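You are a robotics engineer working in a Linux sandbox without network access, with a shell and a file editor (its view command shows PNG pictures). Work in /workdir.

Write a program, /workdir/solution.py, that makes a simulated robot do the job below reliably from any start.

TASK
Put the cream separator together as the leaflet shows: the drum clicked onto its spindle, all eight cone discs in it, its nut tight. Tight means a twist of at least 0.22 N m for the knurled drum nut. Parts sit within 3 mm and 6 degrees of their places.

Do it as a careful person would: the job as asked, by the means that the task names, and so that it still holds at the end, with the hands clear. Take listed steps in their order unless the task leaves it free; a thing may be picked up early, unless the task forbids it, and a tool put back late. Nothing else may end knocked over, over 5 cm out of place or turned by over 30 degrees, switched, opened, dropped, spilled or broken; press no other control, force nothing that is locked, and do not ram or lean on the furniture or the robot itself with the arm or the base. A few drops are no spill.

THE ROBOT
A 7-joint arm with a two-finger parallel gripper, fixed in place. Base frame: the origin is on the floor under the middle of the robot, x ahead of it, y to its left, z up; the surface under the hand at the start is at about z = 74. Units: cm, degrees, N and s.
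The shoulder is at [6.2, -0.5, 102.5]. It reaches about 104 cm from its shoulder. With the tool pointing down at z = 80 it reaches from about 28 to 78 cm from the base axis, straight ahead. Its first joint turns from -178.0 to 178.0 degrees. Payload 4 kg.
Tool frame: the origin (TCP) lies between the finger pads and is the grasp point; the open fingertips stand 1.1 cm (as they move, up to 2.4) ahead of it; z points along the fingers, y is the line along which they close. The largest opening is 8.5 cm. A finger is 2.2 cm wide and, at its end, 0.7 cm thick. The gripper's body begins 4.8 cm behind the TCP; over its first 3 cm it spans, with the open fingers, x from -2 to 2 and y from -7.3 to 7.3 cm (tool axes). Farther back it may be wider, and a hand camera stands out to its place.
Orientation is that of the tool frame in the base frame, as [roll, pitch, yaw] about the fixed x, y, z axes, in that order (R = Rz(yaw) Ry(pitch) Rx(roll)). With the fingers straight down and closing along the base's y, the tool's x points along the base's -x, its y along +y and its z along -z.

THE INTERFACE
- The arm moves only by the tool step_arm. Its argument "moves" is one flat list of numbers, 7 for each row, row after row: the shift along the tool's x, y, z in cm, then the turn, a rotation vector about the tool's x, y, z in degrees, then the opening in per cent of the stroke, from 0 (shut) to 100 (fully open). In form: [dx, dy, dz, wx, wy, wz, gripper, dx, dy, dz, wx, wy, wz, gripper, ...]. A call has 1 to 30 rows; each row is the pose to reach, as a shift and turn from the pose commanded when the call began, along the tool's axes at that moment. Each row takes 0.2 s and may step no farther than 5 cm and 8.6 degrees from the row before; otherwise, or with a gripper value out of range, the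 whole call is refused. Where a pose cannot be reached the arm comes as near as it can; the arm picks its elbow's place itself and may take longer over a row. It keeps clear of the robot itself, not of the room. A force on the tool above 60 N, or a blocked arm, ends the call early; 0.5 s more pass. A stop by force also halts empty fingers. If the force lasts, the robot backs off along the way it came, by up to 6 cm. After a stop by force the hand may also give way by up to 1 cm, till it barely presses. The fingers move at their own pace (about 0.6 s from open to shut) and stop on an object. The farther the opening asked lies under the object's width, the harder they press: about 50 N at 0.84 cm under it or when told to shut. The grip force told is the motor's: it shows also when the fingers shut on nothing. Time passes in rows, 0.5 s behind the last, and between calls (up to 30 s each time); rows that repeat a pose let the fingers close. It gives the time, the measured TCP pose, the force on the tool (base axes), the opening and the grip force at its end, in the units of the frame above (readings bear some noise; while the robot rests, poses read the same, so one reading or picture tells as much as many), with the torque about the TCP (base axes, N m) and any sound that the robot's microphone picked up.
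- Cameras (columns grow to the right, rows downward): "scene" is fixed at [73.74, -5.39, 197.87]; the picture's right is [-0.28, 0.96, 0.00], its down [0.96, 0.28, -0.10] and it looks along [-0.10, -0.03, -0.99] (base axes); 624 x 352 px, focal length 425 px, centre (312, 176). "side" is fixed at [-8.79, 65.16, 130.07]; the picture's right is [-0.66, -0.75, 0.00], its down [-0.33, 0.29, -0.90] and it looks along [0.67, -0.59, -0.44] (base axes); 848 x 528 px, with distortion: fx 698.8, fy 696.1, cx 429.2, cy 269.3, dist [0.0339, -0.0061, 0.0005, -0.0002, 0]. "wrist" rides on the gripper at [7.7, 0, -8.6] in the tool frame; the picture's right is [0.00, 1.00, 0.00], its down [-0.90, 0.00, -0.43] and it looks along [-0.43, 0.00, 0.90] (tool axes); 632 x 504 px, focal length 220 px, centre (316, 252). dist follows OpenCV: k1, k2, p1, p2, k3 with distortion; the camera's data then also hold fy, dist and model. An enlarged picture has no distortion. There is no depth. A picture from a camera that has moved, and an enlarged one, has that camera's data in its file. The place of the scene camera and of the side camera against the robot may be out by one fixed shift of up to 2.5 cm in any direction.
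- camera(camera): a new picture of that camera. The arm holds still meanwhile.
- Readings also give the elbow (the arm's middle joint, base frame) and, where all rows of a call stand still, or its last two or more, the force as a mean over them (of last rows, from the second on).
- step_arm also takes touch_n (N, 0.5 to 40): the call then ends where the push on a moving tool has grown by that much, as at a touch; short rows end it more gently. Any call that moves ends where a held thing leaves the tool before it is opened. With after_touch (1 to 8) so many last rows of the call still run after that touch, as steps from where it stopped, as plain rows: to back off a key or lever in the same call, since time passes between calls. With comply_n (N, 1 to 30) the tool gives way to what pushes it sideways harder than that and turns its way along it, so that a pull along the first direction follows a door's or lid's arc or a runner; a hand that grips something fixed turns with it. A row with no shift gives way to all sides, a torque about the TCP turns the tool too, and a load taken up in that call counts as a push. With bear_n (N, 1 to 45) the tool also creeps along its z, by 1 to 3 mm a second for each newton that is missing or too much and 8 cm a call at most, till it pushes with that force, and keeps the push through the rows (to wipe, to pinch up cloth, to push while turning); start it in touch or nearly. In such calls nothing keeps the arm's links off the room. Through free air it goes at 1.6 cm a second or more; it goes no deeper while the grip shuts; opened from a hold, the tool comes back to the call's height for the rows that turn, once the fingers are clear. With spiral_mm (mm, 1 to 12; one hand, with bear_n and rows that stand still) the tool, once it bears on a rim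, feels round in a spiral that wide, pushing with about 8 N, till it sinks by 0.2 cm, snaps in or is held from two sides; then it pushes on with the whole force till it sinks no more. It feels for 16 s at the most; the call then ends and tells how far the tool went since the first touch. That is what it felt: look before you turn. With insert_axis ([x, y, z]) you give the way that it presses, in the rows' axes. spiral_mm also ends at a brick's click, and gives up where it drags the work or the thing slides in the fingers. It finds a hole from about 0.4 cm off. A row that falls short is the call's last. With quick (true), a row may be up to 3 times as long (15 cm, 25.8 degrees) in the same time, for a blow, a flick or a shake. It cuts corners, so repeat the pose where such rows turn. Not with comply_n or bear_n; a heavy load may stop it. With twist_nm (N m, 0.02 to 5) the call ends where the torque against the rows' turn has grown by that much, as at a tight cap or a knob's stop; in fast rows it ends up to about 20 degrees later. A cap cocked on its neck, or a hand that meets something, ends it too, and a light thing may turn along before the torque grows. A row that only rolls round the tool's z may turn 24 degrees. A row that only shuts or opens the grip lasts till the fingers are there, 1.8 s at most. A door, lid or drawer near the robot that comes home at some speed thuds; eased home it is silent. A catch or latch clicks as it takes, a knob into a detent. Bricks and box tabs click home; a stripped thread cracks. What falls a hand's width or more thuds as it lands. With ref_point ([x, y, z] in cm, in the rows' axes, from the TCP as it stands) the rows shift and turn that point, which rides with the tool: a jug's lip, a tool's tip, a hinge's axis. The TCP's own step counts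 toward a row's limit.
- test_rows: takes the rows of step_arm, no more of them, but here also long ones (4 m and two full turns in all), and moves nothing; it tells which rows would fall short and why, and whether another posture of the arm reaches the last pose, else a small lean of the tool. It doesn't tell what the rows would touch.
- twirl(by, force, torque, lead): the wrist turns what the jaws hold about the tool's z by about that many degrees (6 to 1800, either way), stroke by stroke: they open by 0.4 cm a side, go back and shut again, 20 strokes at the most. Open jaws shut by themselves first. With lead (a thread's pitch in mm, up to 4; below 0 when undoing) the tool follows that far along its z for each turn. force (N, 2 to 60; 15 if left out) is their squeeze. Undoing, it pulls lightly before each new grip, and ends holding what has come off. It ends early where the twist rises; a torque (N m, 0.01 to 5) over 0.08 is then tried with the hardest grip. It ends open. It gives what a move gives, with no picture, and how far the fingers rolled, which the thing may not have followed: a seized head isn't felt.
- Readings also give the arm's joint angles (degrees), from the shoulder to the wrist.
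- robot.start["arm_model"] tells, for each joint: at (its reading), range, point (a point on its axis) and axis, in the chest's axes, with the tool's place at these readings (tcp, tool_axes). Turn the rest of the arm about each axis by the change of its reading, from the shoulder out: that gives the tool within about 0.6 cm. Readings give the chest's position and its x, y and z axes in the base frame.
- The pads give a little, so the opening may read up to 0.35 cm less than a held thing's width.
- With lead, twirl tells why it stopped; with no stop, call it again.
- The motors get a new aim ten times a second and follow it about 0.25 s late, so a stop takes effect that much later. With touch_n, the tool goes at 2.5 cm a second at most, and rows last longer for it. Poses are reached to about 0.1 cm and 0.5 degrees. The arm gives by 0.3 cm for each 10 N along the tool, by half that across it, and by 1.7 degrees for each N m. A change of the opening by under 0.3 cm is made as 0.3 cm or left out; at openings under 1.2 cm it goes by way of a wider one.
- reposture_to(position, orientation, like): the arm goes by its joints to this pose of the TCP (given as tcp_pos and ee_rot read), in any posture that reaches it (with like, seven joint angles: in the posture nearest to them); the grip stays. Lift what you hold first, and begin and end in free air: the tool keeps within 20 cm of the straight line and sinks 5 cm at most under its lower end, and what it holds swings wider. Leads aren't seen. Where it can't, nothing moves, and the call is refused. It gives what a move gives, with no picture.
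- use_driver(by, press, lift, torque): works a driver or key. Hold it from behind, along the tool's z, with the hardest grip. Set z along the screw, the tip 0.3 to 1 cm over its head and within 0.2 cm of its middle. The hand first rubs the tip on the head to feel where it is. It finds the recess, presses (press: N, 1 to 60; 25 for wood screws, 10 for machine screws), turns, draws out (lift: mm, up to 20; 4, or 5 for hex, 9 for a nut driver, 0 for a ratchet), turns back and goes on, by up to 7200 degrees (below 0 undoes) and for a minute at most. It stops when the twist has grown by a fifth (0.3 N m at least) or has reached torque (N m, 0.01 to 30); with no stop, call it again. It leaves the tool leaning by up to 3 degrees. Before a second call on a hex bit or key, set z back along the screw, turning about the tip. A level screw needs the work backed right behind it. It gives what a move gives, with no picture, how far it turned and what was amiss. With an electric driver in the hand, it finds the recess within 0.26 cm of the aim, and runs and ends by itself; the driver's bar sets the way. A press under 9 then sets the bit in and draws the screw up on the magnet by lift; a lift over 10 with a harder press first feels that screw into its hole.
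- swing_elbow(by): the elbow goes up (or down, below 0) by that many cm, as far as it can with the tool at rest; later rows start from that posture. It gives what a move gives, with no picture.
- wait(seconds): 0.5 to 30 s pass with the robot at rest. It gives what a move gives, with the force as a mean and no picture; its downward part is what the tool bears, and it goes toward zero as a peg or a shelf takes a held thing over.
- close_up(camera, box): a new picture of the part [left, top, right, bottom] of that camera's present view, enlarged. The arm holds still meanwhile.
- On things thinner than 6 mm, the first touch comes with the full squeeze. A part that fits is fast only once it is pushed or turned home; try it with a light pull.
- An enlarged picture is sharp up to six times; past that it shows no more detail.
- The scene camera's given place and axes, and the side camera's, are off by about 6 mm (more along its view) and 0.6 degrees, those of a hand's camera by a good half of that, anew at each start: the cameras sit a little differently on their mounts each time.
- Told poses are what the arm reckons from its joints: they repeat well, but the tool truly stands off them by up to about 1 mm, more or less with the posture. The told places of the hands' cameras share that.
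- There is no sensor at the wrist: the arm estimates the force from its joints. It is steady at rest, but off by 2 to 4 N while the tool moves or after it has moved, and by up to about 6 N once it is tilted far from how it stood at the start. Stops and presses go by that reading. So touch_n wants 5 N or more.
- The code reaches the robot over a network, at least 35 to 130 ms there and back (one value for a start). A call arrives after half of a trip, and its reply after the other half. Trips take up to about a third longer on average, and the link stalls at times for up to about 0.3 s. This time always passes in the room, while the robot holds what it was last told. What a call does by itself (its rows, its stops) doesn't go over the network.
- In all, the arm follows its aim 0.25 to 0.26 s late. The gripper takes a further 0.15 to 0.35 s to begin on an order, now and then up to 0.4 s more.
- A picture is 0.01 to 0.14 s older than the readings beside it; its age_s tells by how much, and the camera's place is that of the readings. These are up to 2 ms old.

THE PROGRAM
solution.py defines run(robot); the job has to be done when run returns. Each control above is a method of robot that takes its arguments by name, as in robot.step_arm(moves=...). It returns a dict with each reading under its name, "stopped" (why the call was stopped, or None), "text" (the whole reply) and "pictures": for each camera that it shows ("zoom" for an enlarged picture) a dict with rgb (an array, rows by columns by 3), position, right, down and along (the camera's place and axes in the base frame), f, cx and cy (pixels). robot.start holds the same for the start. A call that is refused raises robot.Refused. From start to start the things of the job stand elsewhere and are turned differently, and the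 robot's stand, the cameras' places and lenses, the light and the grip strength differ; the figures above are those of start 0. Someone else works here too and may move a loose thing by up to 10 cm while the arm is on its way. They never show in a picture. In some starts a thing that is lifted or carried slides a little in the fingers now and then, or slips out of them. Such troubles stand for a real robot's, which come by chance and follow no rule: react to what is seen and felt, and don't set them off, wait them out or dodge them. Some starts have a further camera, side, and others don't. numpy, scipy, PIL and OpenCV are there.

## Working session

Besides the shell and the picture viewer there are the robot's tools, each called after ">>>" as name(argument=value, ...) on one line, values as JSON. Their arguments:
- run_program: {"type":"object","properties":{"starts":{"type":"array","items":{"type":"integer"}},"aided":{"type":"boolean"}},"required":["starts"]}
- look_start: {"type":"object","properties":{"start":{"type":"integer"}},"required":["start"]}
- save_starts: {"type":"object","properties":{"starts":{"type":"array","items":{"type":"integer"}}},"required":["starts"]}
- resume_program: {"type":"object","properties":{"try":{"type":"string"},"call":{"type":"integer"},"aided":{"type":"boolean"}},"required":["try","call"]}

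Start 0 reads:
time: 0.0
tcp_pos: [46.65, 27.85, 105.86]
ee_rot: [180.0, 0.0, 180.0]
contact_force: [0.0, 0.0, 0.0]
wrist_torque: [0.0, 0.0, 0.0]
width: 8.52
grasp_force: 0.0
joint angles: [26.4, 26.2, -13.3, 70.9, 5.9, 83.5, 141.0]
elbow: [22.81, 7.7, 140.29]
chest position: [0.01, -0.0, 102.47]
chest axes: [[1.0, -0.0002, 0.0], [0.0002, 1.0, 0.0], [0.0, 0.0, 1.0]]
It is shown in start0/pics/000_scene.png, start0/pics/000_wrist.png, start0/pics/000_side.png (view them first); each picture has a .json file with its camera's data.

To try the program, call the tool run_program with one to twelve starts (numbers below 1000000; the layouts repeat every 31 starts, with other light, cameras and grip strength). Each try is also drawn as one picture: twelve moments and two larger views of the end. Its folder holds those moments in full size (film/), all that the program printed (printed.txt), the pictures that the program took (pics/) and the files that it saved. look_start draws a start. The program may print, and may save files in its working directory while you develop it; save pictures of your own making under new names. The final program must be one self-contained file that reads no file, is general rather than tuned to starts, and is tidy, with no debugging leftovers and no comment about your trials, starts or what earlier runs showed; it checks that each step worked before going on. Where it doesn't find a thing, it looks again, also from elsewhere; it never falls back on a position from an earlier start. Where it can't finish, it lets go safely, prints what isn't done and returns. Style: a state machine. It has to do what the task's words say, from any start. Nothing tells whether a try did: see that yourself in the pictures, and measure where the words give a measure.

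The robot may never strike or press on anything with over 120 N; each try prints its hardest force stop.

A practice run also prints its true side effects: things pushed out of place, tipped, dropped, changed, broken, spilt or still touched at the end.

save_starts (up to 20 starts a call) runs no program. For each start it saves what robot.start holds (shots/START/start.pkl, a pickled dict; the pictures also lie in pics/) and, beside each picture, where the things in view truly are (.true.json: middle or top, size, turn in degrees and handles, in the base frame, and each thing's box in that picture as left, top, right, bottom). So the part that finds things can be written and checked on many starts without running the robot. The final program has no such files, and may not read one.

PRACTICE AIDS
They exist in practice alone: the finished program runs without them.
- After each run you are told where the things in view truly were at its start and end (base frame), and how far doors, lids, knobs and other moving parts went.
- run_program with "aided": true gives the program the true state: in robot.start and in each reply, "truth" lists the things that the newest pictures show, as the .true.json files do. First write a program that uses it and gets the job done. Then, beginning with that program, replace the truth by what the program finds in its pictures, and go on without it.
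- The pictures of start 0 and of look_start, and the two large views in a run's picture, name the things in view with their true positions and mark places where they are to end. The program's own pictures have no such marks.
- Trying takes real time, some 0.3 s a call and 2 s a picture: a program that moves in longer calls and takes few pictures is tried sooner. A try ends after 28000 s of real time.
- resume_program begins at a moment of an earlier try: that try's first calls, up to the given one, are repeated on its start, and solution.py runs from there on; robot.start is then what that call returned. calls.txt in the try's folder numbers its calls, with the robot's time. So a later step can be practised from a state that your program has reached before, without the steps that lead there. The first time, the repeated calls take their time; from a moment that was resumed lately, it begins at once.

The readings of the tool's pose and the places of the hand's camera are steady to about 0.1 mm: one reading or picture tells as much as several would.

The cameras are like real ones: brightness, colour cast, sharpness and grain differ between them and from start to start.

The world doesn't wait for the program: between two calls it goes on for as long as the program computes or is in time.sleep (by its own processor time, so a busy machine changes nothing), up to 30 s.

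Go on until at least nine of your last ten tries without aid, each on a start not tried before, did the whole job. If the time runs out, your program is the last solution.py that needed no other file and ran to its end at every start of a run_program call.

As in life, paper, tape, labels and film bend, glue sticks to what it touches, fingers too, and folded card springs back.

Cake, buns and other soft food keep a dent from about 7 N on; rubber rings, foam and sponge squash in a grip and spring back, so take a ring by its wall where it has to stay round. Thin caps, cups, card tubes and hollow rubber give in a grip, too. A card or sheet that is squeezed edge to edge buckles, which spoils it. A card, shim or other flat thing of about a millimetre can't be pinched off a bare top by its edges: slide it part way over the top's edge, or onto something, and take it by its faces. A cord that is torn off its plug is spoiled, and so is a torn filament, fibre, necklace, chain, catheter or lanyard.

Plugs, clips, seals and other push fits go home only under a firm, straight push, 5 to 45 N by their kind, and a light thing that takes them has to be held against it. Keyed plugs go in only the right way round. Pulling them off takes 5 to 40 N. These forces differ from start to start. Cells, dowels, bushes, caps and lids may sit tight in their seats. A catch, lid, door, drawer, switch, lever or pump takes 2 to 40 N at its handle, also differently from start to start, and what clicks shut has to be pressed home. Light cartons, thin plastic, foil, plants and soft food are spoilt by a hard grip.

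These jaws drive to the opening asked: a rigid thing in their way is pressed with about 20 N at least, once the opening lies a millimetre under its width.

```bash
cd /workdir; ls -laR . | head -50; nproc; free -g; python3 -V; python3 -c "import cv2, scipy, numpy; print(cv2.__version__, scipy.__version__, numpy.__version__)"; for f in start0/pics/*.json; do echo $f; cat $f; echo; done
```

```text
.:
total 16
drwxr-xr-x  4 agent agent 4096 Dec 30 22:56 .
drwxr-xr-x 22 root  root  4096 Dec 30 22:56 ..
drwxr-xr-x  2 agent agent 4096 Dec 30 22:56 pics
drwxr-xr-x  3 agent agent 4096 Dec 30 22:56 start0

./pics:
total 8
drwxr-xr-x 2 agent agent 4096 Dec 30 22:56 .
drwxr-xr-x 4 agent agent 4096 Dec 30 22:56 ..

./start0:
total 12
drwxr-xr-x 3 agent agent 4096 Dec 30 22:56 .
drwxr-xr-x 4 agent agent 4096 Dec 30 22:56 ..
drwxr-xr-x 2 agent agent 4096 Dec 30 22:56 pics

./start0/pics:
total 1376
drwxr-xr-x 2 agent agent   4096 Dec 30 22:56 .
drwxr-xr-x 3 agent agent   4096 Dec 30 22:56 ..
-rw-r--r-- 1 agent agent    192 Jan  1  1970 000_scene.json
-rw-r--r-- 1 agent agent 320232 Jan  1  1970 000_scene.png
-rw-r--r-- 1 agent agent    275 Jan  1  1970 000_side.json
-rw-r--r-- 1 agent agent 640307 Jan  1  1970 000_side.png
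-rw-r--r-- 1 agent agent    194 Jan  1  1970 000_wrist.json
-rw-r--r-- 1 agent agent 418052 Jan  1  1970 000_wrist.png
2
               total        used        free      shared  buff/cache   available
Mem:               3           0           3           0           0           3
Swap:              0           0           0
Python 3.13.15
4.12.0 1.16.1 2.3.5
start0/pics/000_scene.json
{"position": [73.74, -5.39, 197.87], "right": [-0.2779, 0.9606, 0.0], "down": [0.9554, 0.2764, -0.1041], "along": [-0.1, -0.0289, -0.9946], "f": 425.3, "cx": 312.0, "cy": 176.0, "age_s": 0.11}
start0/pics/000_side.json
{"position": [-8.79, 65.16, 130.07], "right": [-0.6628, -0.7488, 0.0], "down": [-0.3329, 0.2947, -0.8957], "along": [0.6707, -0.5937, -0.4446], "f": 698.8, "cx": 429.2, "cy": 269.3, "fy": 696.1, "dist": [0.0339, -0.0061, 0.0005, -0.0002, 0], "model": "radial", "age_s": 0.09}
start0/pics/000_wrist.json
{"position": [39.03, 27.8, 114.54], "right": [0.0012, 1.0, -0.0019], "down": [0.9026, -0.0003, 0.4305], "along": [0.4305, -0.0022, -0.9026], "f": 219.9, "cx": 316.0, "cy": 252.0, "age_s": 0.024}
```

View /workdir/start0/pics/000_scene.png

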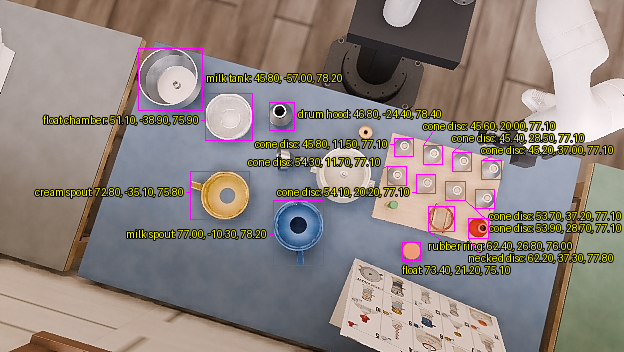

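View /workdir/start0/pics/000_wrist.png

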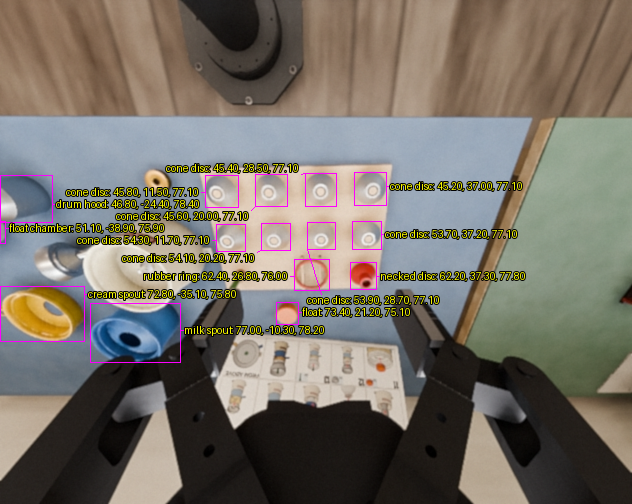

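View /workdir/start0/pics/000_side.png

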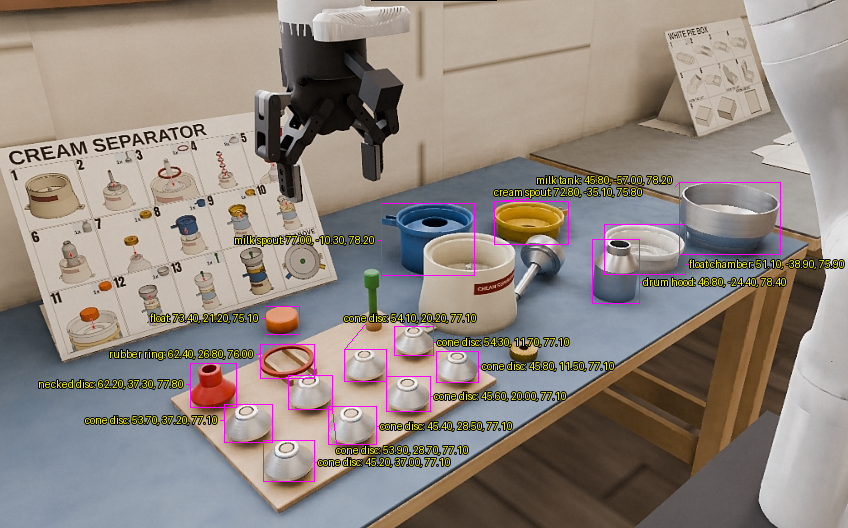

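>>> save_starts(starts=[0,1,2,3,4,5,6,7,8,9,10,11,12,13,14,15,16,17,18,19])

```text
shots/0: start.pkl, pics/000_scene.true.json, pics/000_wrist.true.json, pics/000_side.true.json
shots/1: start.pkl, pics/000_scene.true.json, pics/000_wrist.true.json, pics/000_side.true.json
shots/2: start.pkl, pics/000_scene.true.json, pics/000_wrist.true.json, pics/000_side.true.json
shots/3: start.pkl, pics/000_scene.true.json, pics/000_wrist.true.json, pics/000_side.true.json
shots/4: start.pkl, pics/000_scene.true.json, pics/000_wrist.true.json, pics/000_side.true.json
shots/5: start.pkl, pics/000_scene.true.json, pics/000_wrist.true.json, pics/000_side.true.json
shots/6: start.pkl, pics/000_scene.true.json, pics/000_wrist.true.json, pics/000_side.true.json
shots/7: start.pkl, pics/000_scene.true.json, pics/000_wrist.true.json, pics/000_side.true.json
shots/8: start.pkl, pics/000_scene.true.json, pics/000_wrist.true.json, pics/000_side.true.json
shots/9: start.pkl, pics/000_scene.true.json, pics/000_wrist.true.json, pics/000_side.true.json
shots/10: start.pkl, pics/000_scene.true.json, pics/000_wrist.true.json, pics/000_side.true.json
shots/11: start.pkl, pics/000_scene.true.json, pics/000_wrist.true.json, pics/000_side.true.json
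shots/12: start.pkl, pics/000_scene.true.json, pics/000_wrist.true.json, pics/000_side.true.json
shots/13: start.pkl, pics/000_scene.true.json, pics/000_wrist.true.json, pics/000_side.true.json
shots/14: start.pkl, pics/000_scene.true.json, pics/000_wrist.true.json, pics/000_side.true.json
shots/15: start.pkl, pics/000_scene.true.json, pics/000_wrist.true.json, pics/000_side.true.json
shots/16: start.pkl, pics/000_scene.true.json, pics/000_wrist.true.json, pics/000_side.true.json
shots/17: start.pkl, pics/000_scene.true.json, pics/000_wrist.true.json, pics/000_side.true.json
shots/18: start.pkl, pics/000_scene.true.json, pics/000_wrist.true.json, pics/000_side.true.json
shots/19: start.pkl, pics/000_scene.true.json, pics/000_wrist.true.json, pics/000_side.true.json
```

```bash
cd /workdir; cat > solution.py <<'E'
import numpy as np, pickle
from PIL import Image
def run(robot):
    s = robot.start
    print({k:(v if k not in('pictures',) else list(v)) for k,v in s.items()})
    boxes = {'leaf':[0,105,345,365],'l1':[0,140,130,250],'l2':[100,125,230,235],'l3':[180,110,320,225],'l4':[20,210,160,310],'l5':[120,190,260,290],'l6':[210,170,345,280],'l7':[40,270,180,365],'l8':[140,245,280,335],'l9':[220,225,345,310],
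      'h':[410,220,580,370],'b':[160,260,420,420],'c':[370,180,590,290],'d':[580,170,790,310]}
    for k,b in boxes.items():
        r = robot.close_up(camera='side', box=b)
        p = r['pictures']['zoom']
        print(k, p['rgb'].shape, {a:p[a] for a in p if a!='rgb'})
        Image.fromarray(p['rgb']).save('z_%s.png'%k)
    print(r['text'])
E
```

```text
(no output)
```

>>> run_program(starts=[0], aided=true)

```text
start 0: the program ran to its end; ended at 4 s after 14 calls; force stops 0; side effects: none; picture: runs/002_start0/film.png
truly, at the start (base frame, cm): rubber ring middle [62.4, 26.8, 76.0], turned -89.0 degrees; cone disc middle [45.2, 37.0, 77.1], turned -89.0 degrees; cone disc middle [45.4, 28.5, 77.1], turned -89.0 degrees; cone disc middle [45.6, 20.0, 77.1], turned -89.0 degrees; cone disc middle [45.8, 11.5, 77.1], turned -89.0 degrees; cone disc middle [53.7, 37.2, 77.1], turned -89.0 degrees; cone disc middle [53.9, 28.7, 77.1], turned -89.0 degrees; cone disc middle [54.1, 20.2, 77.1], turned -89.0 degrees; cone disc middle [54.3, 11.7, 77.1], turned -89.0 degrees; necked disc middle [62.2, 37.3, 77.8], turned -89.0 degrees; drum hood middle [46.8, -24.4, 78.4], turned 42.0 degrees; milk spout middle [77.0, -10.3, 78.2], turned 109.0 degrees; cream spout middle [72.8, -35.1, 75.8], turned -2.0 degrees; float chamber middle [51.1, -38.9, 75.9], turned -99.0 degrees; float middle [73.4, 21.2, 75.1], turned -116.0 degrees; milk tank middle [45.8, -57.0, 78.2], turned -92.0 degrees
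truly, at the end (base frame, cm): rubber ring middle [62.4, 26.8, 76.0], turned -89.0 degrees; cone disc middle [45.2, 37.0, 77.1], turned -89.0 degrees; cone disc middle [45.4, 28.5, 77.1], turned -89.0 degrees; cone disc middle [45.6, 20.0, 77.1], turned -89.0 degrees; cone disc middle [45.8, 11.5, 77.1], turned -89.0 degrees; cone disc middle [53.7, 37.2, 77.1], turned -89.0 degrees; cone disc middle [53.9, 28.7, 77.1], turned -89.0 degrees; cone disc middle [54.1, 20.2, 77.1], turned -89.0 degrees; cone disc middle [54.3, 11.7, 77.1], turned -89.0 degrees; necked disc middle [62.2, 37.3, 77.8], turned -89.0 degrees; drum hood middle [46.8, -24.4, 78.4], turned 42.0 degrees; milk spout middle [77.0, -10.3, 78.2], turned 109.0 degrees; cream spout middle [72.8, -35.1, 75.8], turned -2.0 degrees; float chamber middle [51.1, -38.9, 75.9], turned -99.0 degrees; float middle [73.4, 21.2, 75.1], turned -116.0 degrees; milk tank middle [45.8, -57.0, 78.2], turned -92.0 degrees
ight': array([-0.6628, -0.7488,  0.    ]), 'down': array([-0.3329,  0.2947, -0.8957]), 'along': array([ 0.6707, -0.5937, -0.4446]), 'f': 3686.8, 'cx': 2198.0, 'cy': 312.4, 'age_s': 0.101}
l5 (527, 848, 3) {'position': array([ -8.79,  65.16, 130.07]), 'right': array([-0.6628, -0.7488,  0.    ]), 'down': array([-0.3329,  0.2947, -0.8957]), 'along': array([ 0.6707, -0.5937, -0.4446]), 'f': 3677.7, 'cx': 1676.3, 'cy': 417.9, 'age_s': 0.105}
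l6 (527, 848, 3) {'position': array([ -8.79,  65.16, 130.07]), 'right': array([-0.6628, -0.7488,  0.    ]), 'down': array([-0.3329,  0.2947, -0.8957]), 'along': array([ 0.6707, -0.5937, -0.4446]), 'f': 3335.9, 'cx': 1145.9, 'cy': 475.4, 'age_s': 0.1}
l7 (527, 848, 3) {'position': array([ -8.79,  65.16, 130.07]), 'right': array([-0.6628, -0.7488,  0.    ]), 'down': array([-0.3329,  0.2947, -0.8957]), 'along': array([ 0.6707, -0.5937, -0.4446]), 'f': 3878.0, 'cx': 2180.9, 'cy': -3.3, 'age_s': 0.104}
l8 (527, 848, 3) {'position': array([ -8.79,  65.16, 130.07]), 'right': array([-0.6628, -0.7488,  0.    ]), 'down': array([-0.3329,  0.2947, -0.8957]), 'along': array([ 0.6707, -0.5937, -0.4446]), 'f': 4082.6, 'cx': 1698.7, 'cy': 142.3, 'age_s': 0.052}
l9 (527, 848, 3) {'position': array([ -8.79,  65.16, 130.07]), 'right': array([-0.6628, -0.7488,  0.    ]), 'down': array([-0.3329,  0.2947, -0.8957]), 'along': array([ 0.6707, -0.5937, -0.4446]), 'f': 4314.2, 'cx': 1327.3, 'cy': 274.5, 'age_s': 0.056}
h (527, 848, 3) {'position': array([ -8.79,  65.16, 130.07]), 'right': array([-0.6628, -0.7488,  0.    ]), 'down': array([-0.3329,  0.2947, -0.8957]), 'along': array([ 0.6707, -0.5937, -0.4446]), 'f': 2446.4, 'cx': 194.0, 'cy': 173.1, 'age_s': 0.061}
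b (527, 848, 3) {'position': array([ -8.79,  65.16, 130.07]), 'right': array([-0.6628, -0.7488,  0.    ]), 'down': array([-0.3329,  0.2947, -0.8957]), 'along': array([ 0.6707, -0.5937, -0.4446]), 'f': 2291.4, 'cx': 878.0, 'cy': 31.1, 'age_s': 0.075}
c (527, 848, 3) {'position': array([ -8.79,  65.16, 130.07]), 'right': array([-0.6628, -0.7488,  0.    ]), 'down': array([-0.3329,  0.2947, -0.8957]), 'along': array([ 0.6707, -0.5937, -0.4446]), 'f': 2697.1, 'cx': 228.2, 'cy': 396.1, 'age_s': 0.089}
d (527, 848, 3) {'position': array([ -8.79,  65.16, 130.07]), 'right': array([-0.6628, -0.7488,  0.    ]), 'down': array([-0.3329,  0.2947, -0.8957]), 'along': array([ 0.6707, -0.5937, -0.4446]), 'f': 2623.9, 'cx': -530.5, 'cy': 373.6, 'age_s': 0.104}
3.75 times; it has an f, cx and cy of its own
```

>>> save_starts(starts=[20,21,22,23,24,25,26,27,28,29,30])

```text
shots/20: start.pkl, pics/000_scene.true.json, pics/000_wrist.true.json, pics/000_side.true.json
shots/21: start.pkl, pics/000_scene.true.json, pics/000_wrist.true.json, pics/000_side.true.json
shots/22: start.pkl, pics/000_scene.true.json, pics/000_wrist.true.json, pics/000_side.true.json
shots/23: start.pkl, pics/000_scene.true.json, pics/000_wrist.true.json, pics/000_side.true.json
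shots/24: start.pkl, pics/000_scene.true.json, pics/000_wrist.true.json, pics/000_side.true.json
shots/25: start.pkl, pics/000_scene.true.json, pics/000_wrist.true.json, pics/000_side.true.json
shots/26: start.pkl, pics/000_scene.true.json, pics/000_wrist.true.json, pics/000_side.true.json
shots/27: start.pkl, pics/000_scene.true.json, pics/000_wrist.true.json, pics/000_side.true.json
shots/28: start.pkl, pics/000_scene.true.json, pics/000_wrist.true.json, pics/000_side.true.json
shots/29: start.pkl, pics/000_scene.true.json, pics/000_wrist.true.json, pics/000_side.true.json
shots/30: start.pkl, pics/000_scene.true.json, pics/000_wrist.true.json, pics/000_side.true.json
```

```bash
cd /workdir; ls shots/0 shots/0/pics; cat shots/0/pics/000_scene.true.json; echo; for i in $(seq 0 19); do ls shots/$i/pics | grep png | tr '\n' ' '; echo; done
```

```text
shots/0:
pics
start.pkl

shots/0/pics:
000_scene.json
000_scene.png
000_scene.true.json
000_side.json
000_side.png
000_side.true.json
000_wrist.json
000_wrist.png
000_wrist.true.json
{"time_s": 0.0, "things": [{"name": "rubber ring", "centre": [62.4, 26.8, 76.0], "size": [7.2, 7.2, 0.5], "yaw": -89.0, "tilt": 0, "foot_top_z": [75.8, 76.3], "box": [428, 206, 454, 231]}, {"name": "cone disc", "centre": [45.2, 37.0, 77.1], "size": [5.5, 5.5, 2.2], "yaw": -89.0, "tilt": 0, "foot_top_z": [76.0, 78.2], "box": [481, 160, 501, 179]}, {"name": "cone disc", "centre": [45.4, 28.5, 77.1], "size": [5.5, 5.5, 2.2], "yaw": -89.0, "tilt": 0, "foot_top_z": [76.0, 78.2], "box": [452, 152, 471, 171]}, {"name": "cone disc", "centre": [45.6, 20.0, 77.1], "size": [5.5, 5.5, 2.2], "yaw": -89.0, "tilt": 0, "foot_top_z": [76.0, 78.2], "box": [423, 145, 442, 164]}, {"name": "cone disc", "centre": [45.8, 11.5, 77.1], "size": [5.5, 5.5, 2.2], "yaw":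 -89.0, "tilt": 0, "foot_top_z": [76.0, 78.2], "box": [394, 138, 413, 156]}, {"name": "cone disc", "centre": [53.7, 37.2, 77.1], "size": [5.5, 5.5, 2.2], "yaw": -89.0, "tilt": 0, "foot_top_z": [76.0, 78.2], "box": [475, 189, 494, 208]}, {"name": "cone disc", "centre": [53.9, 28.7, 77.1], "size": [5.5, 5.5, 2.2], "yaw": -89.0, "tilt": 0, "foot_top_z": [76.0, 78.2], "box": [445, 181, 465, 200]}, {"name": "cone disc", "centre": [54.1, 20.2, 77.1], "size": [5.5, 5.5, 2.2], "yaw": -89.0, "tilt": 0, "foot_top_z": [76.0, 78.2], "box": [416, 174, 435, 193]}, {"name": "cone disc", "centre": [54.3, 11.7, 77.1], "size": [5.5, 5.5, 2.2], "yaw": -89.0, "tilt": 0, "foot_top_z": [76.0, 78.2], "box": [387, 166, 406, 185]}, {"name": "necked disc", "centre": [62.2, 37.3, 77.8], "size": [5.5, 5.5, 3.7], "yaw": -89.0, "tilt": 0, "foot_top_z": [76.0, 79.7], "box": [468, 218, 488, 238]}, {"name": "drum hood", "centre": [46.8, -24.4, 78.4], "size": [6.9, 6.9, 8.8], "yaw": 42.0, "tilt": 0, "foot_top_z": [74.0, 82.8], "box": [269, 102, 294, 130]}, {"name": "milk spout", "centre": [77.0, -10.3, 78.2], "size": [13.5, 17.4, 8.4], "yaw": 109.0, "tilt": 0, "foot_top_z": [74.0, 82.4], "box": [273, 200, 323, 265]}, {"name": "cream spout", "centre": [72.8, -35.1, 75.8], "size": [13.5, 17.4, 3.6], "yaw": -2.0, "tilt": 0, "foot_top_z": [74.0, 77.6], "box": [190, 171, 249, 219]}, {"name": "float chamber", "centre": [51.1, -38.9, 75.9], "size": [13.5, 13.5, 3.8], "yaw": -99.0, "tilt": 0, "foot_top_z": [74.0, 77.8], "box": [205, 93, 252, 140]}, {"name": "float", "centre": [73.4, 21.2, 75.1], "size": [4.8, 4.8, 2.2], "yaw": -116.0, "tilt": 0, "foot_top_z": [74.0, 76.2], "box": [402, 242, 420, 260]}, {"name": "milk tank", "centre": [45.8, -57.0, 78.2], "size": [16.5, 16.5, 8.5], "yaw": -92.0, "tilt": 0, "foot_top_z":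 [74.0, 82.5], "box": [138, 48, 202, 110]}]}
000_scene.png 000_side.png 000_wrist.png 
000_scene.png 000_side.png 000_wrist.png 
000_scene.png 000_side.png 000_wrist.png 
000_scene.png 000_side.png 000_wrist.png 
000_scene.png 000_side.png 000_wrist.png 
000_scene.png 000_side.png 000_wrist.png 
000_scene.png 000_side.png 000_wrist.png 
000_scene.png 000_side.png 000_wrist.png 
000_scene.png 000_side.png 000_wrist.png 
000_scene.png 000_side.png 000_wrist.png 
000_scene.png 000_side.png 000_wrist.png 
000_scene.png 000_side.png 000_wrist.png 
000_scene.png 000_side.png 000_wrist.png 
000_scene.png 000_side.png 000_wrist.png 
000_scene.png 000_side.png 000_wrist.png 
000_scene.png 000_side.png 000_wrist.png 
000_scene.png 000_side.png 000_wrist.png 
000_scene.png 000_side.png 000_wrist.png 
000_scene.png 000_side.png 000_wrist.png 
000_scene.png 000_side.png 000_wrist.png 
```

```bash
cd /workdir; ls runs/002_start0 runs/002_start0/*/; head -c 5000 runs/002_start0/printed.txt; cat runs/002_start0/calls.txt; for i in $(seq 20 30); do ls shots/$i/pics | grep png | tr '\n' ' '; echo; done
```

```text
runs/002_start0:
calls.txt
film
film.png
pics
printed.txt
solution.py
z_b.png
z_c.png
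z_d.png
z_h.png
z_l1.png
z_l2.png
z_l3.png
z_l4.png
z_l5.png
z_l6.png
z_l7.png
z_l8.png
z_l9.png
z_leaf.png

runs/002_start0/film/:
00_0s.png
01_0s.png
02_0s.png
03_0s.png
04_0s.png
05_0s.png
06_4s.png
07_4s.png
08_4s.png
09_4s.png
10_4s.png
11_4s.png

runs/002_start0/pics/:
000_scene.json
000_scene.png
000_side.json
000_side.png
000_wrist.json
000_wrist.png
001_zoom.json
001_zoom.png
002_zoom.json
002_zoom.png
003_zoom.json
003_zoom.png
004_zoom.json
004_zoom.png
005_zoom.json
005_zoom.png
006_zoom.json
006_zoom.png
007_zoom.json
007_zoom.png
008_zoom.json
008_zoom.png
009_zoom.json
009_zoom.png
010_zoom.json
010_zoom.png
011_zoom.json
011_zoom.png
012_zoom.json
012_zoom.png
013_zoom.json
013_zoom.png
014_zoom.json
014_zoom.png
{'stopped': None, 'text': 'time: 0.0\ntcp_pos: [46.65, 27.85, 105.86]\nee_rot: [180.0, 0.0, 180.0]\ncontact_force: [0.0, 0.0, 0.0]\nwrist_torque: [0.0, 0.0, 0.0]\nwidth: 8.52\ngrasp_force: 0.0\njoint angles: [26.4, 26.2, -13.3, 70.9, 5.9, 83.5, 141.0]\nelbow: [22.81, 7.7, 140.29]\nchest position: [0.01, -0.0, 102.47]\nchest axes: [[1.0, -0.0002, 0.0], [0.0002, 1.0, 0.0], [0.0, 0.0, 1.0]]', 'time': 0.0, 'tcp_pos': [46.65, 27.85, 105.86], 'ee_rot': [180.0, 0.0, 180.0], 'contact_force': [0.0, 0.0, 0.0], 'wrist_torque': [0.0, 0.0, 0.0], 'width': 8.52, 'grasp_force': 0.0, 'joint angles': [26.4, 26.2, -13.3, 70.9, 5.9, 83.5, 141.0], 'elbow': [22.81, 7.7, 140.29], 'chest position': [0.01, -0.0, 102.47], 'chest axes': [[1.0, -0.0002, 0.0], [0.0002, 1.0, 0.0], [0.0, 0.0, 1.0]], 'truth': [{'name': 'rubber ring', 'centre': [62.4, 26.8, 76.0], 'size': [7.2, 7.2, 0.5], 'yaw': -89.0, 'tilt': 0, 'foot_top_z': [75.8, 76.3]}, {'name': 'cone disc', 'centre': [45.2, 37.0, 77.1], 'size': [5.5, 5.5, 2.2], 'yaw': -89.0, 'tilt': 0, 'foot_top_z': [76.0, 78.2]}, {'name':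 'cone disc', 'centre': [45.4, 28.5, 77.1], 'size': [5.5, 5.5, 2.2], 'yaw': -89.0, 'tilt': 0, 'foot_top_z': [76.0, 78.2]}, {'name': 'cone disc', 'centre': [45.6, 20.0, 77.1], 'size': [5.5, 5.5, 2.2], 'yaw': -89.0, 'tilt': 0, 'foot_top_z': [76.0, 78.2]}, {'name': 'cone disc', 'centre': [45.8, 11.5, 77.1], 'size': [5.5, 5.5, 2.2], 'yaw': -89.0, 'tilt': 0, 'foot_top_z': [76.0, 78.2]}, {'name': 'cone disc', 'centre': [53.7, 37.2, 77.1], 'size': [5.5, 5.5, 2.2], 'yaw': -89.0, 'tilt': 0, 'foot_top_z': [76.0, 78.2]}, {'name': 'cone disc', 'centre': [53.9, 28.7, 77.1], 'size': [5.5, 5.5, 2.2], 'yaw': -89.0, 'tilt': 0, 'foot_top_z': [76.0, 78.2]}, {'name': 'cone disc', 'centre': [54.1, 20.2, 77.1], 'size': [5.5, 5.5, 2.2], 'yaw': -89.0, 'tilt': 0, 'foot_top_z': [76.0, 78.2]}, {'name': 'cone disc', 'centre': [54.3, 11.7, 77.1], 'size': [5.5, 5.5, 2.2], 'yaw': -89.0, 'tilt': 0, 'foot_top_z': [76.0, 78.2]}, {'name': 'necked disc', 'centre': [62.2, 37.3, 77.8], 'size': [5.5, 5.5, 3.7], 'yaw': -89.0, 'tilt': 0, 'foot_top_z': [76.0, 79.7]}, {'name': 'drum hood', 'centre': [46.8, -24.4, 78.4], 'size': [6.9, 6.9, 8.8], 'yaw': 42.0, 'tilt': 0, 'foot_top_z': [74.0, 82.8]}, {'name': 'milk spout', 'centre': [77.0, -10.3, 78.2], 'size': [13.5, 17.4, 8.4], 'yaw': 109.0, 'tilt': 0, 'foot_top_z': [74.0, 82.4]}, {'name': 'cream spout', 'centre': [72.8, -35.1, 75.8], 'size': [13.5, 17.4, 3.6], 'yaw': -2.0, 'tilt': 0, 'foot_top_z': [74.0, 77.6]}, {'name': 'float chamber', 'centre': [51.1, -38.9, 75.9], 'size': [13.5, 13.5, 3.8], 'yaw': -99.0, 'tilt': 0, 'foot_top_z': [74.0, 77.8]}, {'name': 'float', 'centre': [73.4, 21.2, 75.1], 'size': [4.8, 4.8, 2.2], 'yaw': -116.0, 'tilt': 0, 'foot_top_z': [74.0, 76.2]}, {'name': 'milk tank', 'centre': [45.8, -57.0, 78.2], 'size': [16.5, 16.5, 8.5], 'yaw': -92.0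, 'tilt': 0, 'foot_top_z': [74.0, 82.5]}], 'pictures': ['scene', 'wrist', 'side'], 'arm_model': {'at': [26.37, 26.19, -13.27, 70.95, 5.89, 83.49, 141.0], 'range': [[-175.0, 175.0], [-126.0, 126.0], [-175.0, 175.0], [2.0, 145.0], [-175.0, 175.0], [-117.0, 117.0], [-175.0, 175.0]], 'point': [[6.0, 0.0, -12.84], [6.24, -0.48, 0.0], [14.84, 3.07, 18.88], [22.77, 7.69, 37.82], [38.47, 21.22, 35.53], [46.64, 27.85, 34.33], [46.64, 27.86, 17.58]], 'axis': [[0.0, 0.0, 1.0], [-0.4442, 0.8959, 0.0], [-0.3955, -0.196, -0.8973], [-0.6169, 0.7805, 0.1013], [-0.7723, -0.6251, 0.1132], [-0.6292, 0.7773, -0.0006], [-0.0005, 0.0004, 1.0]], 'slides': [False, False, False, False, False, False, False], 'tcp': [46.65, 27.86, 3.38], 'tool_axes': [[-1.0, 0.0002, -0.0005], [0.0002, 1.0, -0.0004], [0.0005, -0.0004, -1.0]]}}
leaf (527, 848, 3) {'position': array([ -8.79,  65.16, 130.07]), 'right': array([-0.6628, -0.7488,  0.    ]), 'down': array([-0.3329,  0.2947, -0.8957]), 'along': array([ 0.6707, -0.5937, -0.4446]), 'f': 1413.2, 'cx': 875.9, 'cy': 332.8, 'age_s': 0.084}
l1 (527, 848, 3) {'position': array([ -8.79,  65.16, 130.07]), 'right': array([-0.6628, -0.7488,  0.    ]), 'down': array([-0.3329,  0.2947, -0.8957]), 'along': array([ 0.6707, -0.5937, -0.4446]), 'f': 3355.9, 'cx': 2080.2, 'cy': 619.3, 'age_s': 0.078}
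l2 (527, 848, 3) {'position': array([ -8.79,  65.16, 130.07]), 'right': array([-0.6628, -0.7488,  0.    ]), 'down': array([-0.3329,  0.2947, -0.8957]), 'along': array([ 0.6707, -0.5937, -0.4446]), 'f': 3345.9, 'cx': 1681.1, 'cy': 690.9, 'age_s': 0.082}
l3 (527, 848, 3) {'position': array([ -8.79,  65.16, 130.07]), 'right': array([-0.6628, -0.7488,  0.    ]), 'down': array([-0.3329,  0.2947, -0.8957]), 'along': array([ 0.6707, -0.5937, -0.4446]), 'f': 3193.5, 'cx': 1239.8, 'cy': 729.1, 'age_s': 0.087}
l4 (527, 848, 3) {'position': array([ -8.79,  65.16, 130.07]), 'right': array([-0.6628, -0.7488,  0.    ]), 'down': array([-0.3329,  0.2947, -0.8957]), 'along': array([ 0.6707, -0.5937, -0.4446]), 'f': 3686.8, 'cx': 2198.0, 'cy': 312.4, 'age_s': 0.101}
l5 (527, 848, 3) {'position': array([ -8.79,  65.16, 130.07]1 0.1 s close_up
2 0.3 s close_up
3 0.6 s close_up
4 0.9 s close_up
5 1.1 s close_up
6 1.4 s close_up
7 1.7 s close_up
8 1.9 s close_up
9 2.2 s close_up
10 2.5 s close_up
11 2.8 s close_up
12 3.0 s close_up
13 3.3 s close_up
14 3.6 s close_up
000_scene.png 000_side.png 000_wrist.png 
000_scene.png 000_side.png 000_wrist.png 
000_scene.png 000_side.png 000_wrist.png 
000_scene.png 000_side.png 000_wrist.png 
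000_scene.png 000_side.png 000_wrist.png 
000_scene.png 000_side.png 000_wrist.png 
000_scene.png 000_side.png 000_wrist.png 
000_scene.png 000_side.png 000_wrist.png 
000_scene.png 000_side.png 000_wrist.png 
000_scene.png 000_side.png 000_wrist.png 
000_scene.png 000_side.png 000_wrist.png 
```

View /workdir/runs/002_start0/z_leaf.png

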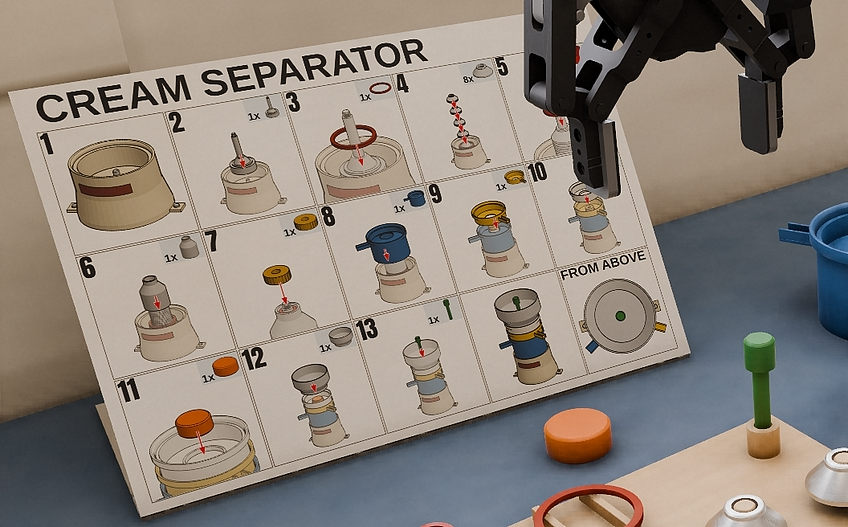

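View /workdir/runs/002_start0/z_l2.png

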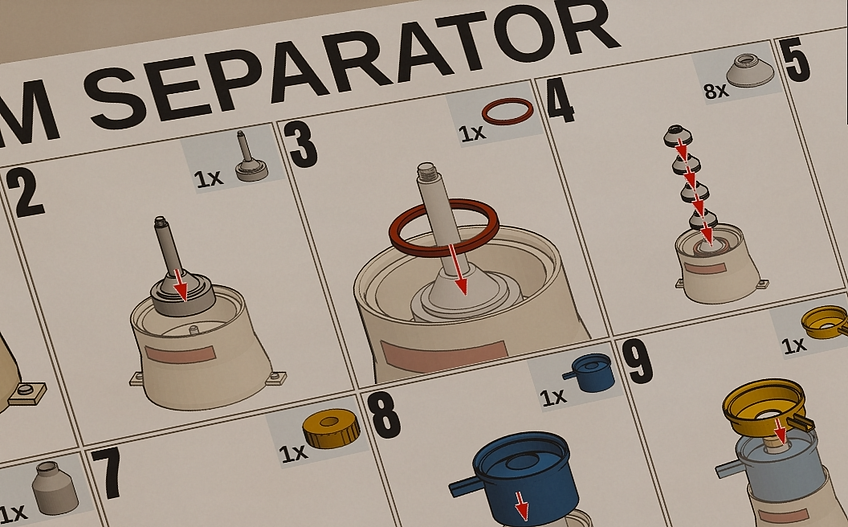

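View /workdir/runs/002_start0/z_l9.png

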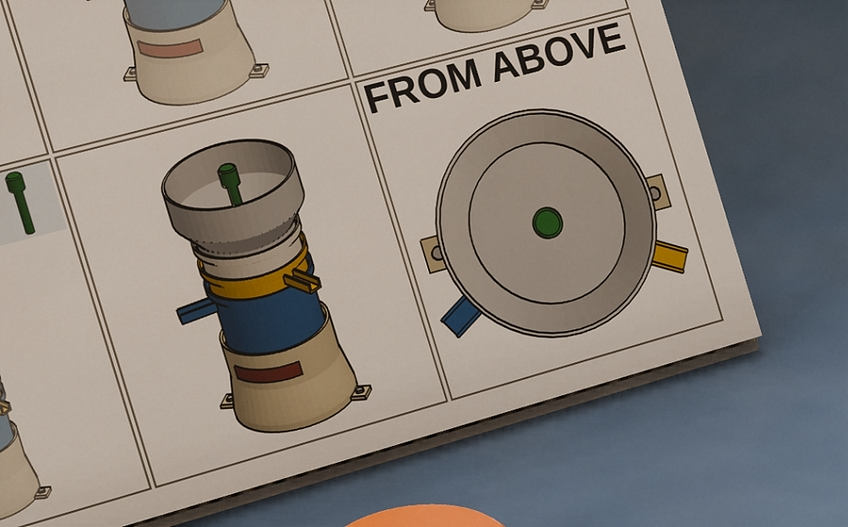

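View /workdir/runs/002_start0/z_h.png

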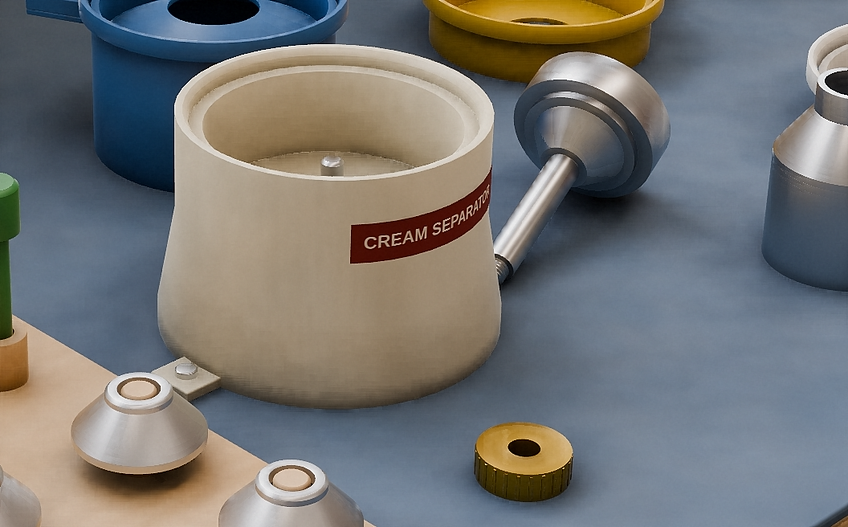

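View /workdir/runs/002_start0/z_b.png

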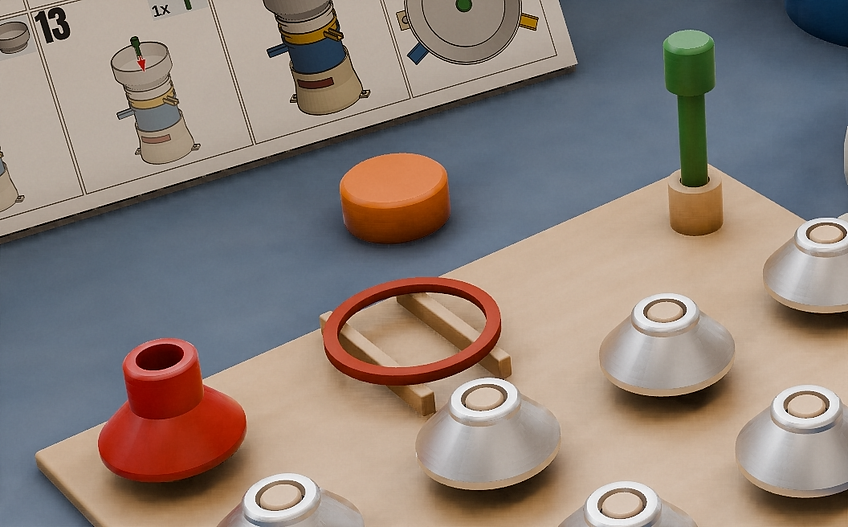

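View /workdir/runs/002_start0/z_c.png

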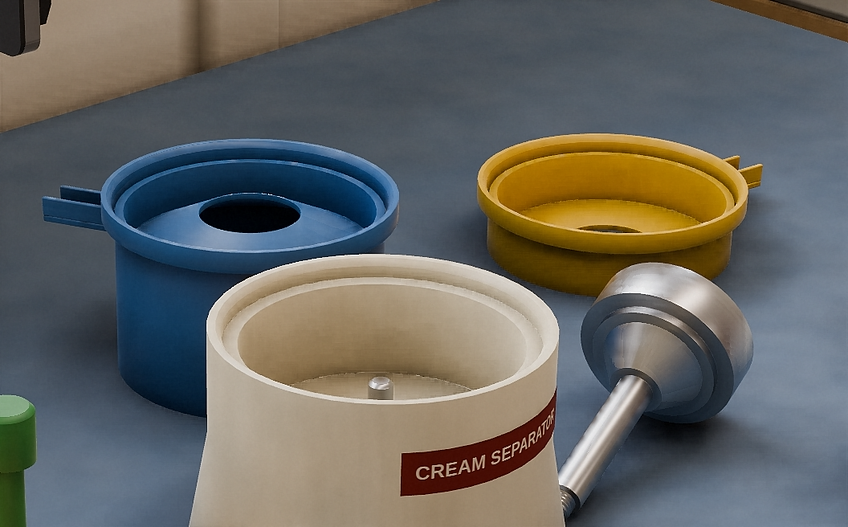

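View /workdir/runs/002_start0/z_d.png

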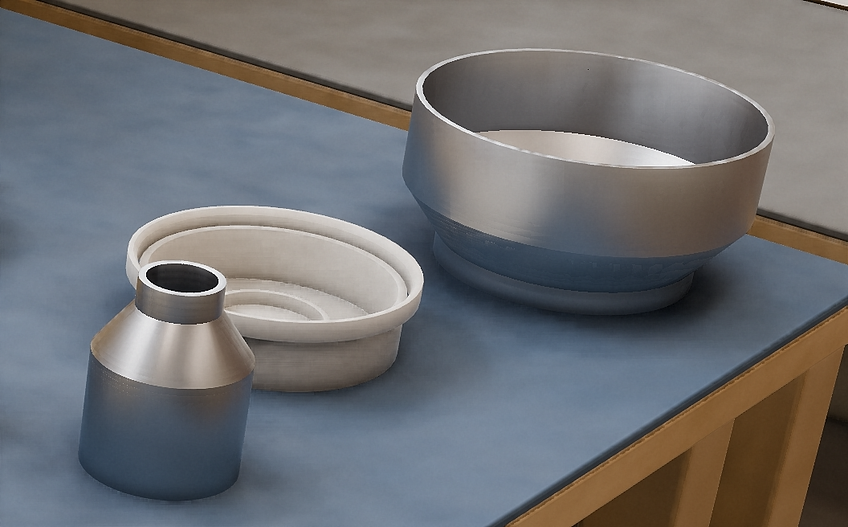

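```bash
cd /workdir; mkdir -p v; cat > mont.py <<'E'
import sys, numpy as np
from PIL import Image, ImageDraw
def mont(files, out, cols, scale=1.0, labels=None):
    ims=[f if isinstance(f,Image.Image) else (Image.fromarray(f) if isinstance(f,np.ndarray) else Image.open(f).convert('RGB')) for f in files]
    ims=[i.resize((int(i.width*scale),int(i.height*scale)),Image.LANCZOS) for i in ims]
    w=max(i.width for i in ims);h=max(i.height for i in ims)
    rows=(len(ims)+cols-1)//cols
    M=Image.new('RGB',(w*cols,h*rows))
    d=ImageDraw.Draw(M)
    for k,i in enumerate(ims):
        M.paste(i,((k%cols)*w,(k//cols)*h))
        if labels: d.text(((k%cols)*w+4,(k//cols)*h+4),str(labels[k]),fill=(255,255,0))
    M.save(out)
if __name__=='__main__':
    out=sys.argv[1];cols=int(sys.argv[2]);scale=float(sys.argv[3]);fs=sys.argv[4:]
    mont(fs,out,cols,scale,[f[-28:] for f in fs])
E
python3 - <<'E'
from mont import mont
for a in (0,12,24):
    r=range(a,min(a+12,31))
    mont([f'shots/{i}/pics/000_scene.png' for i in r],f'v/sc{a}.png',3,1.0,list(r))
E
```

```text
(no output)
```

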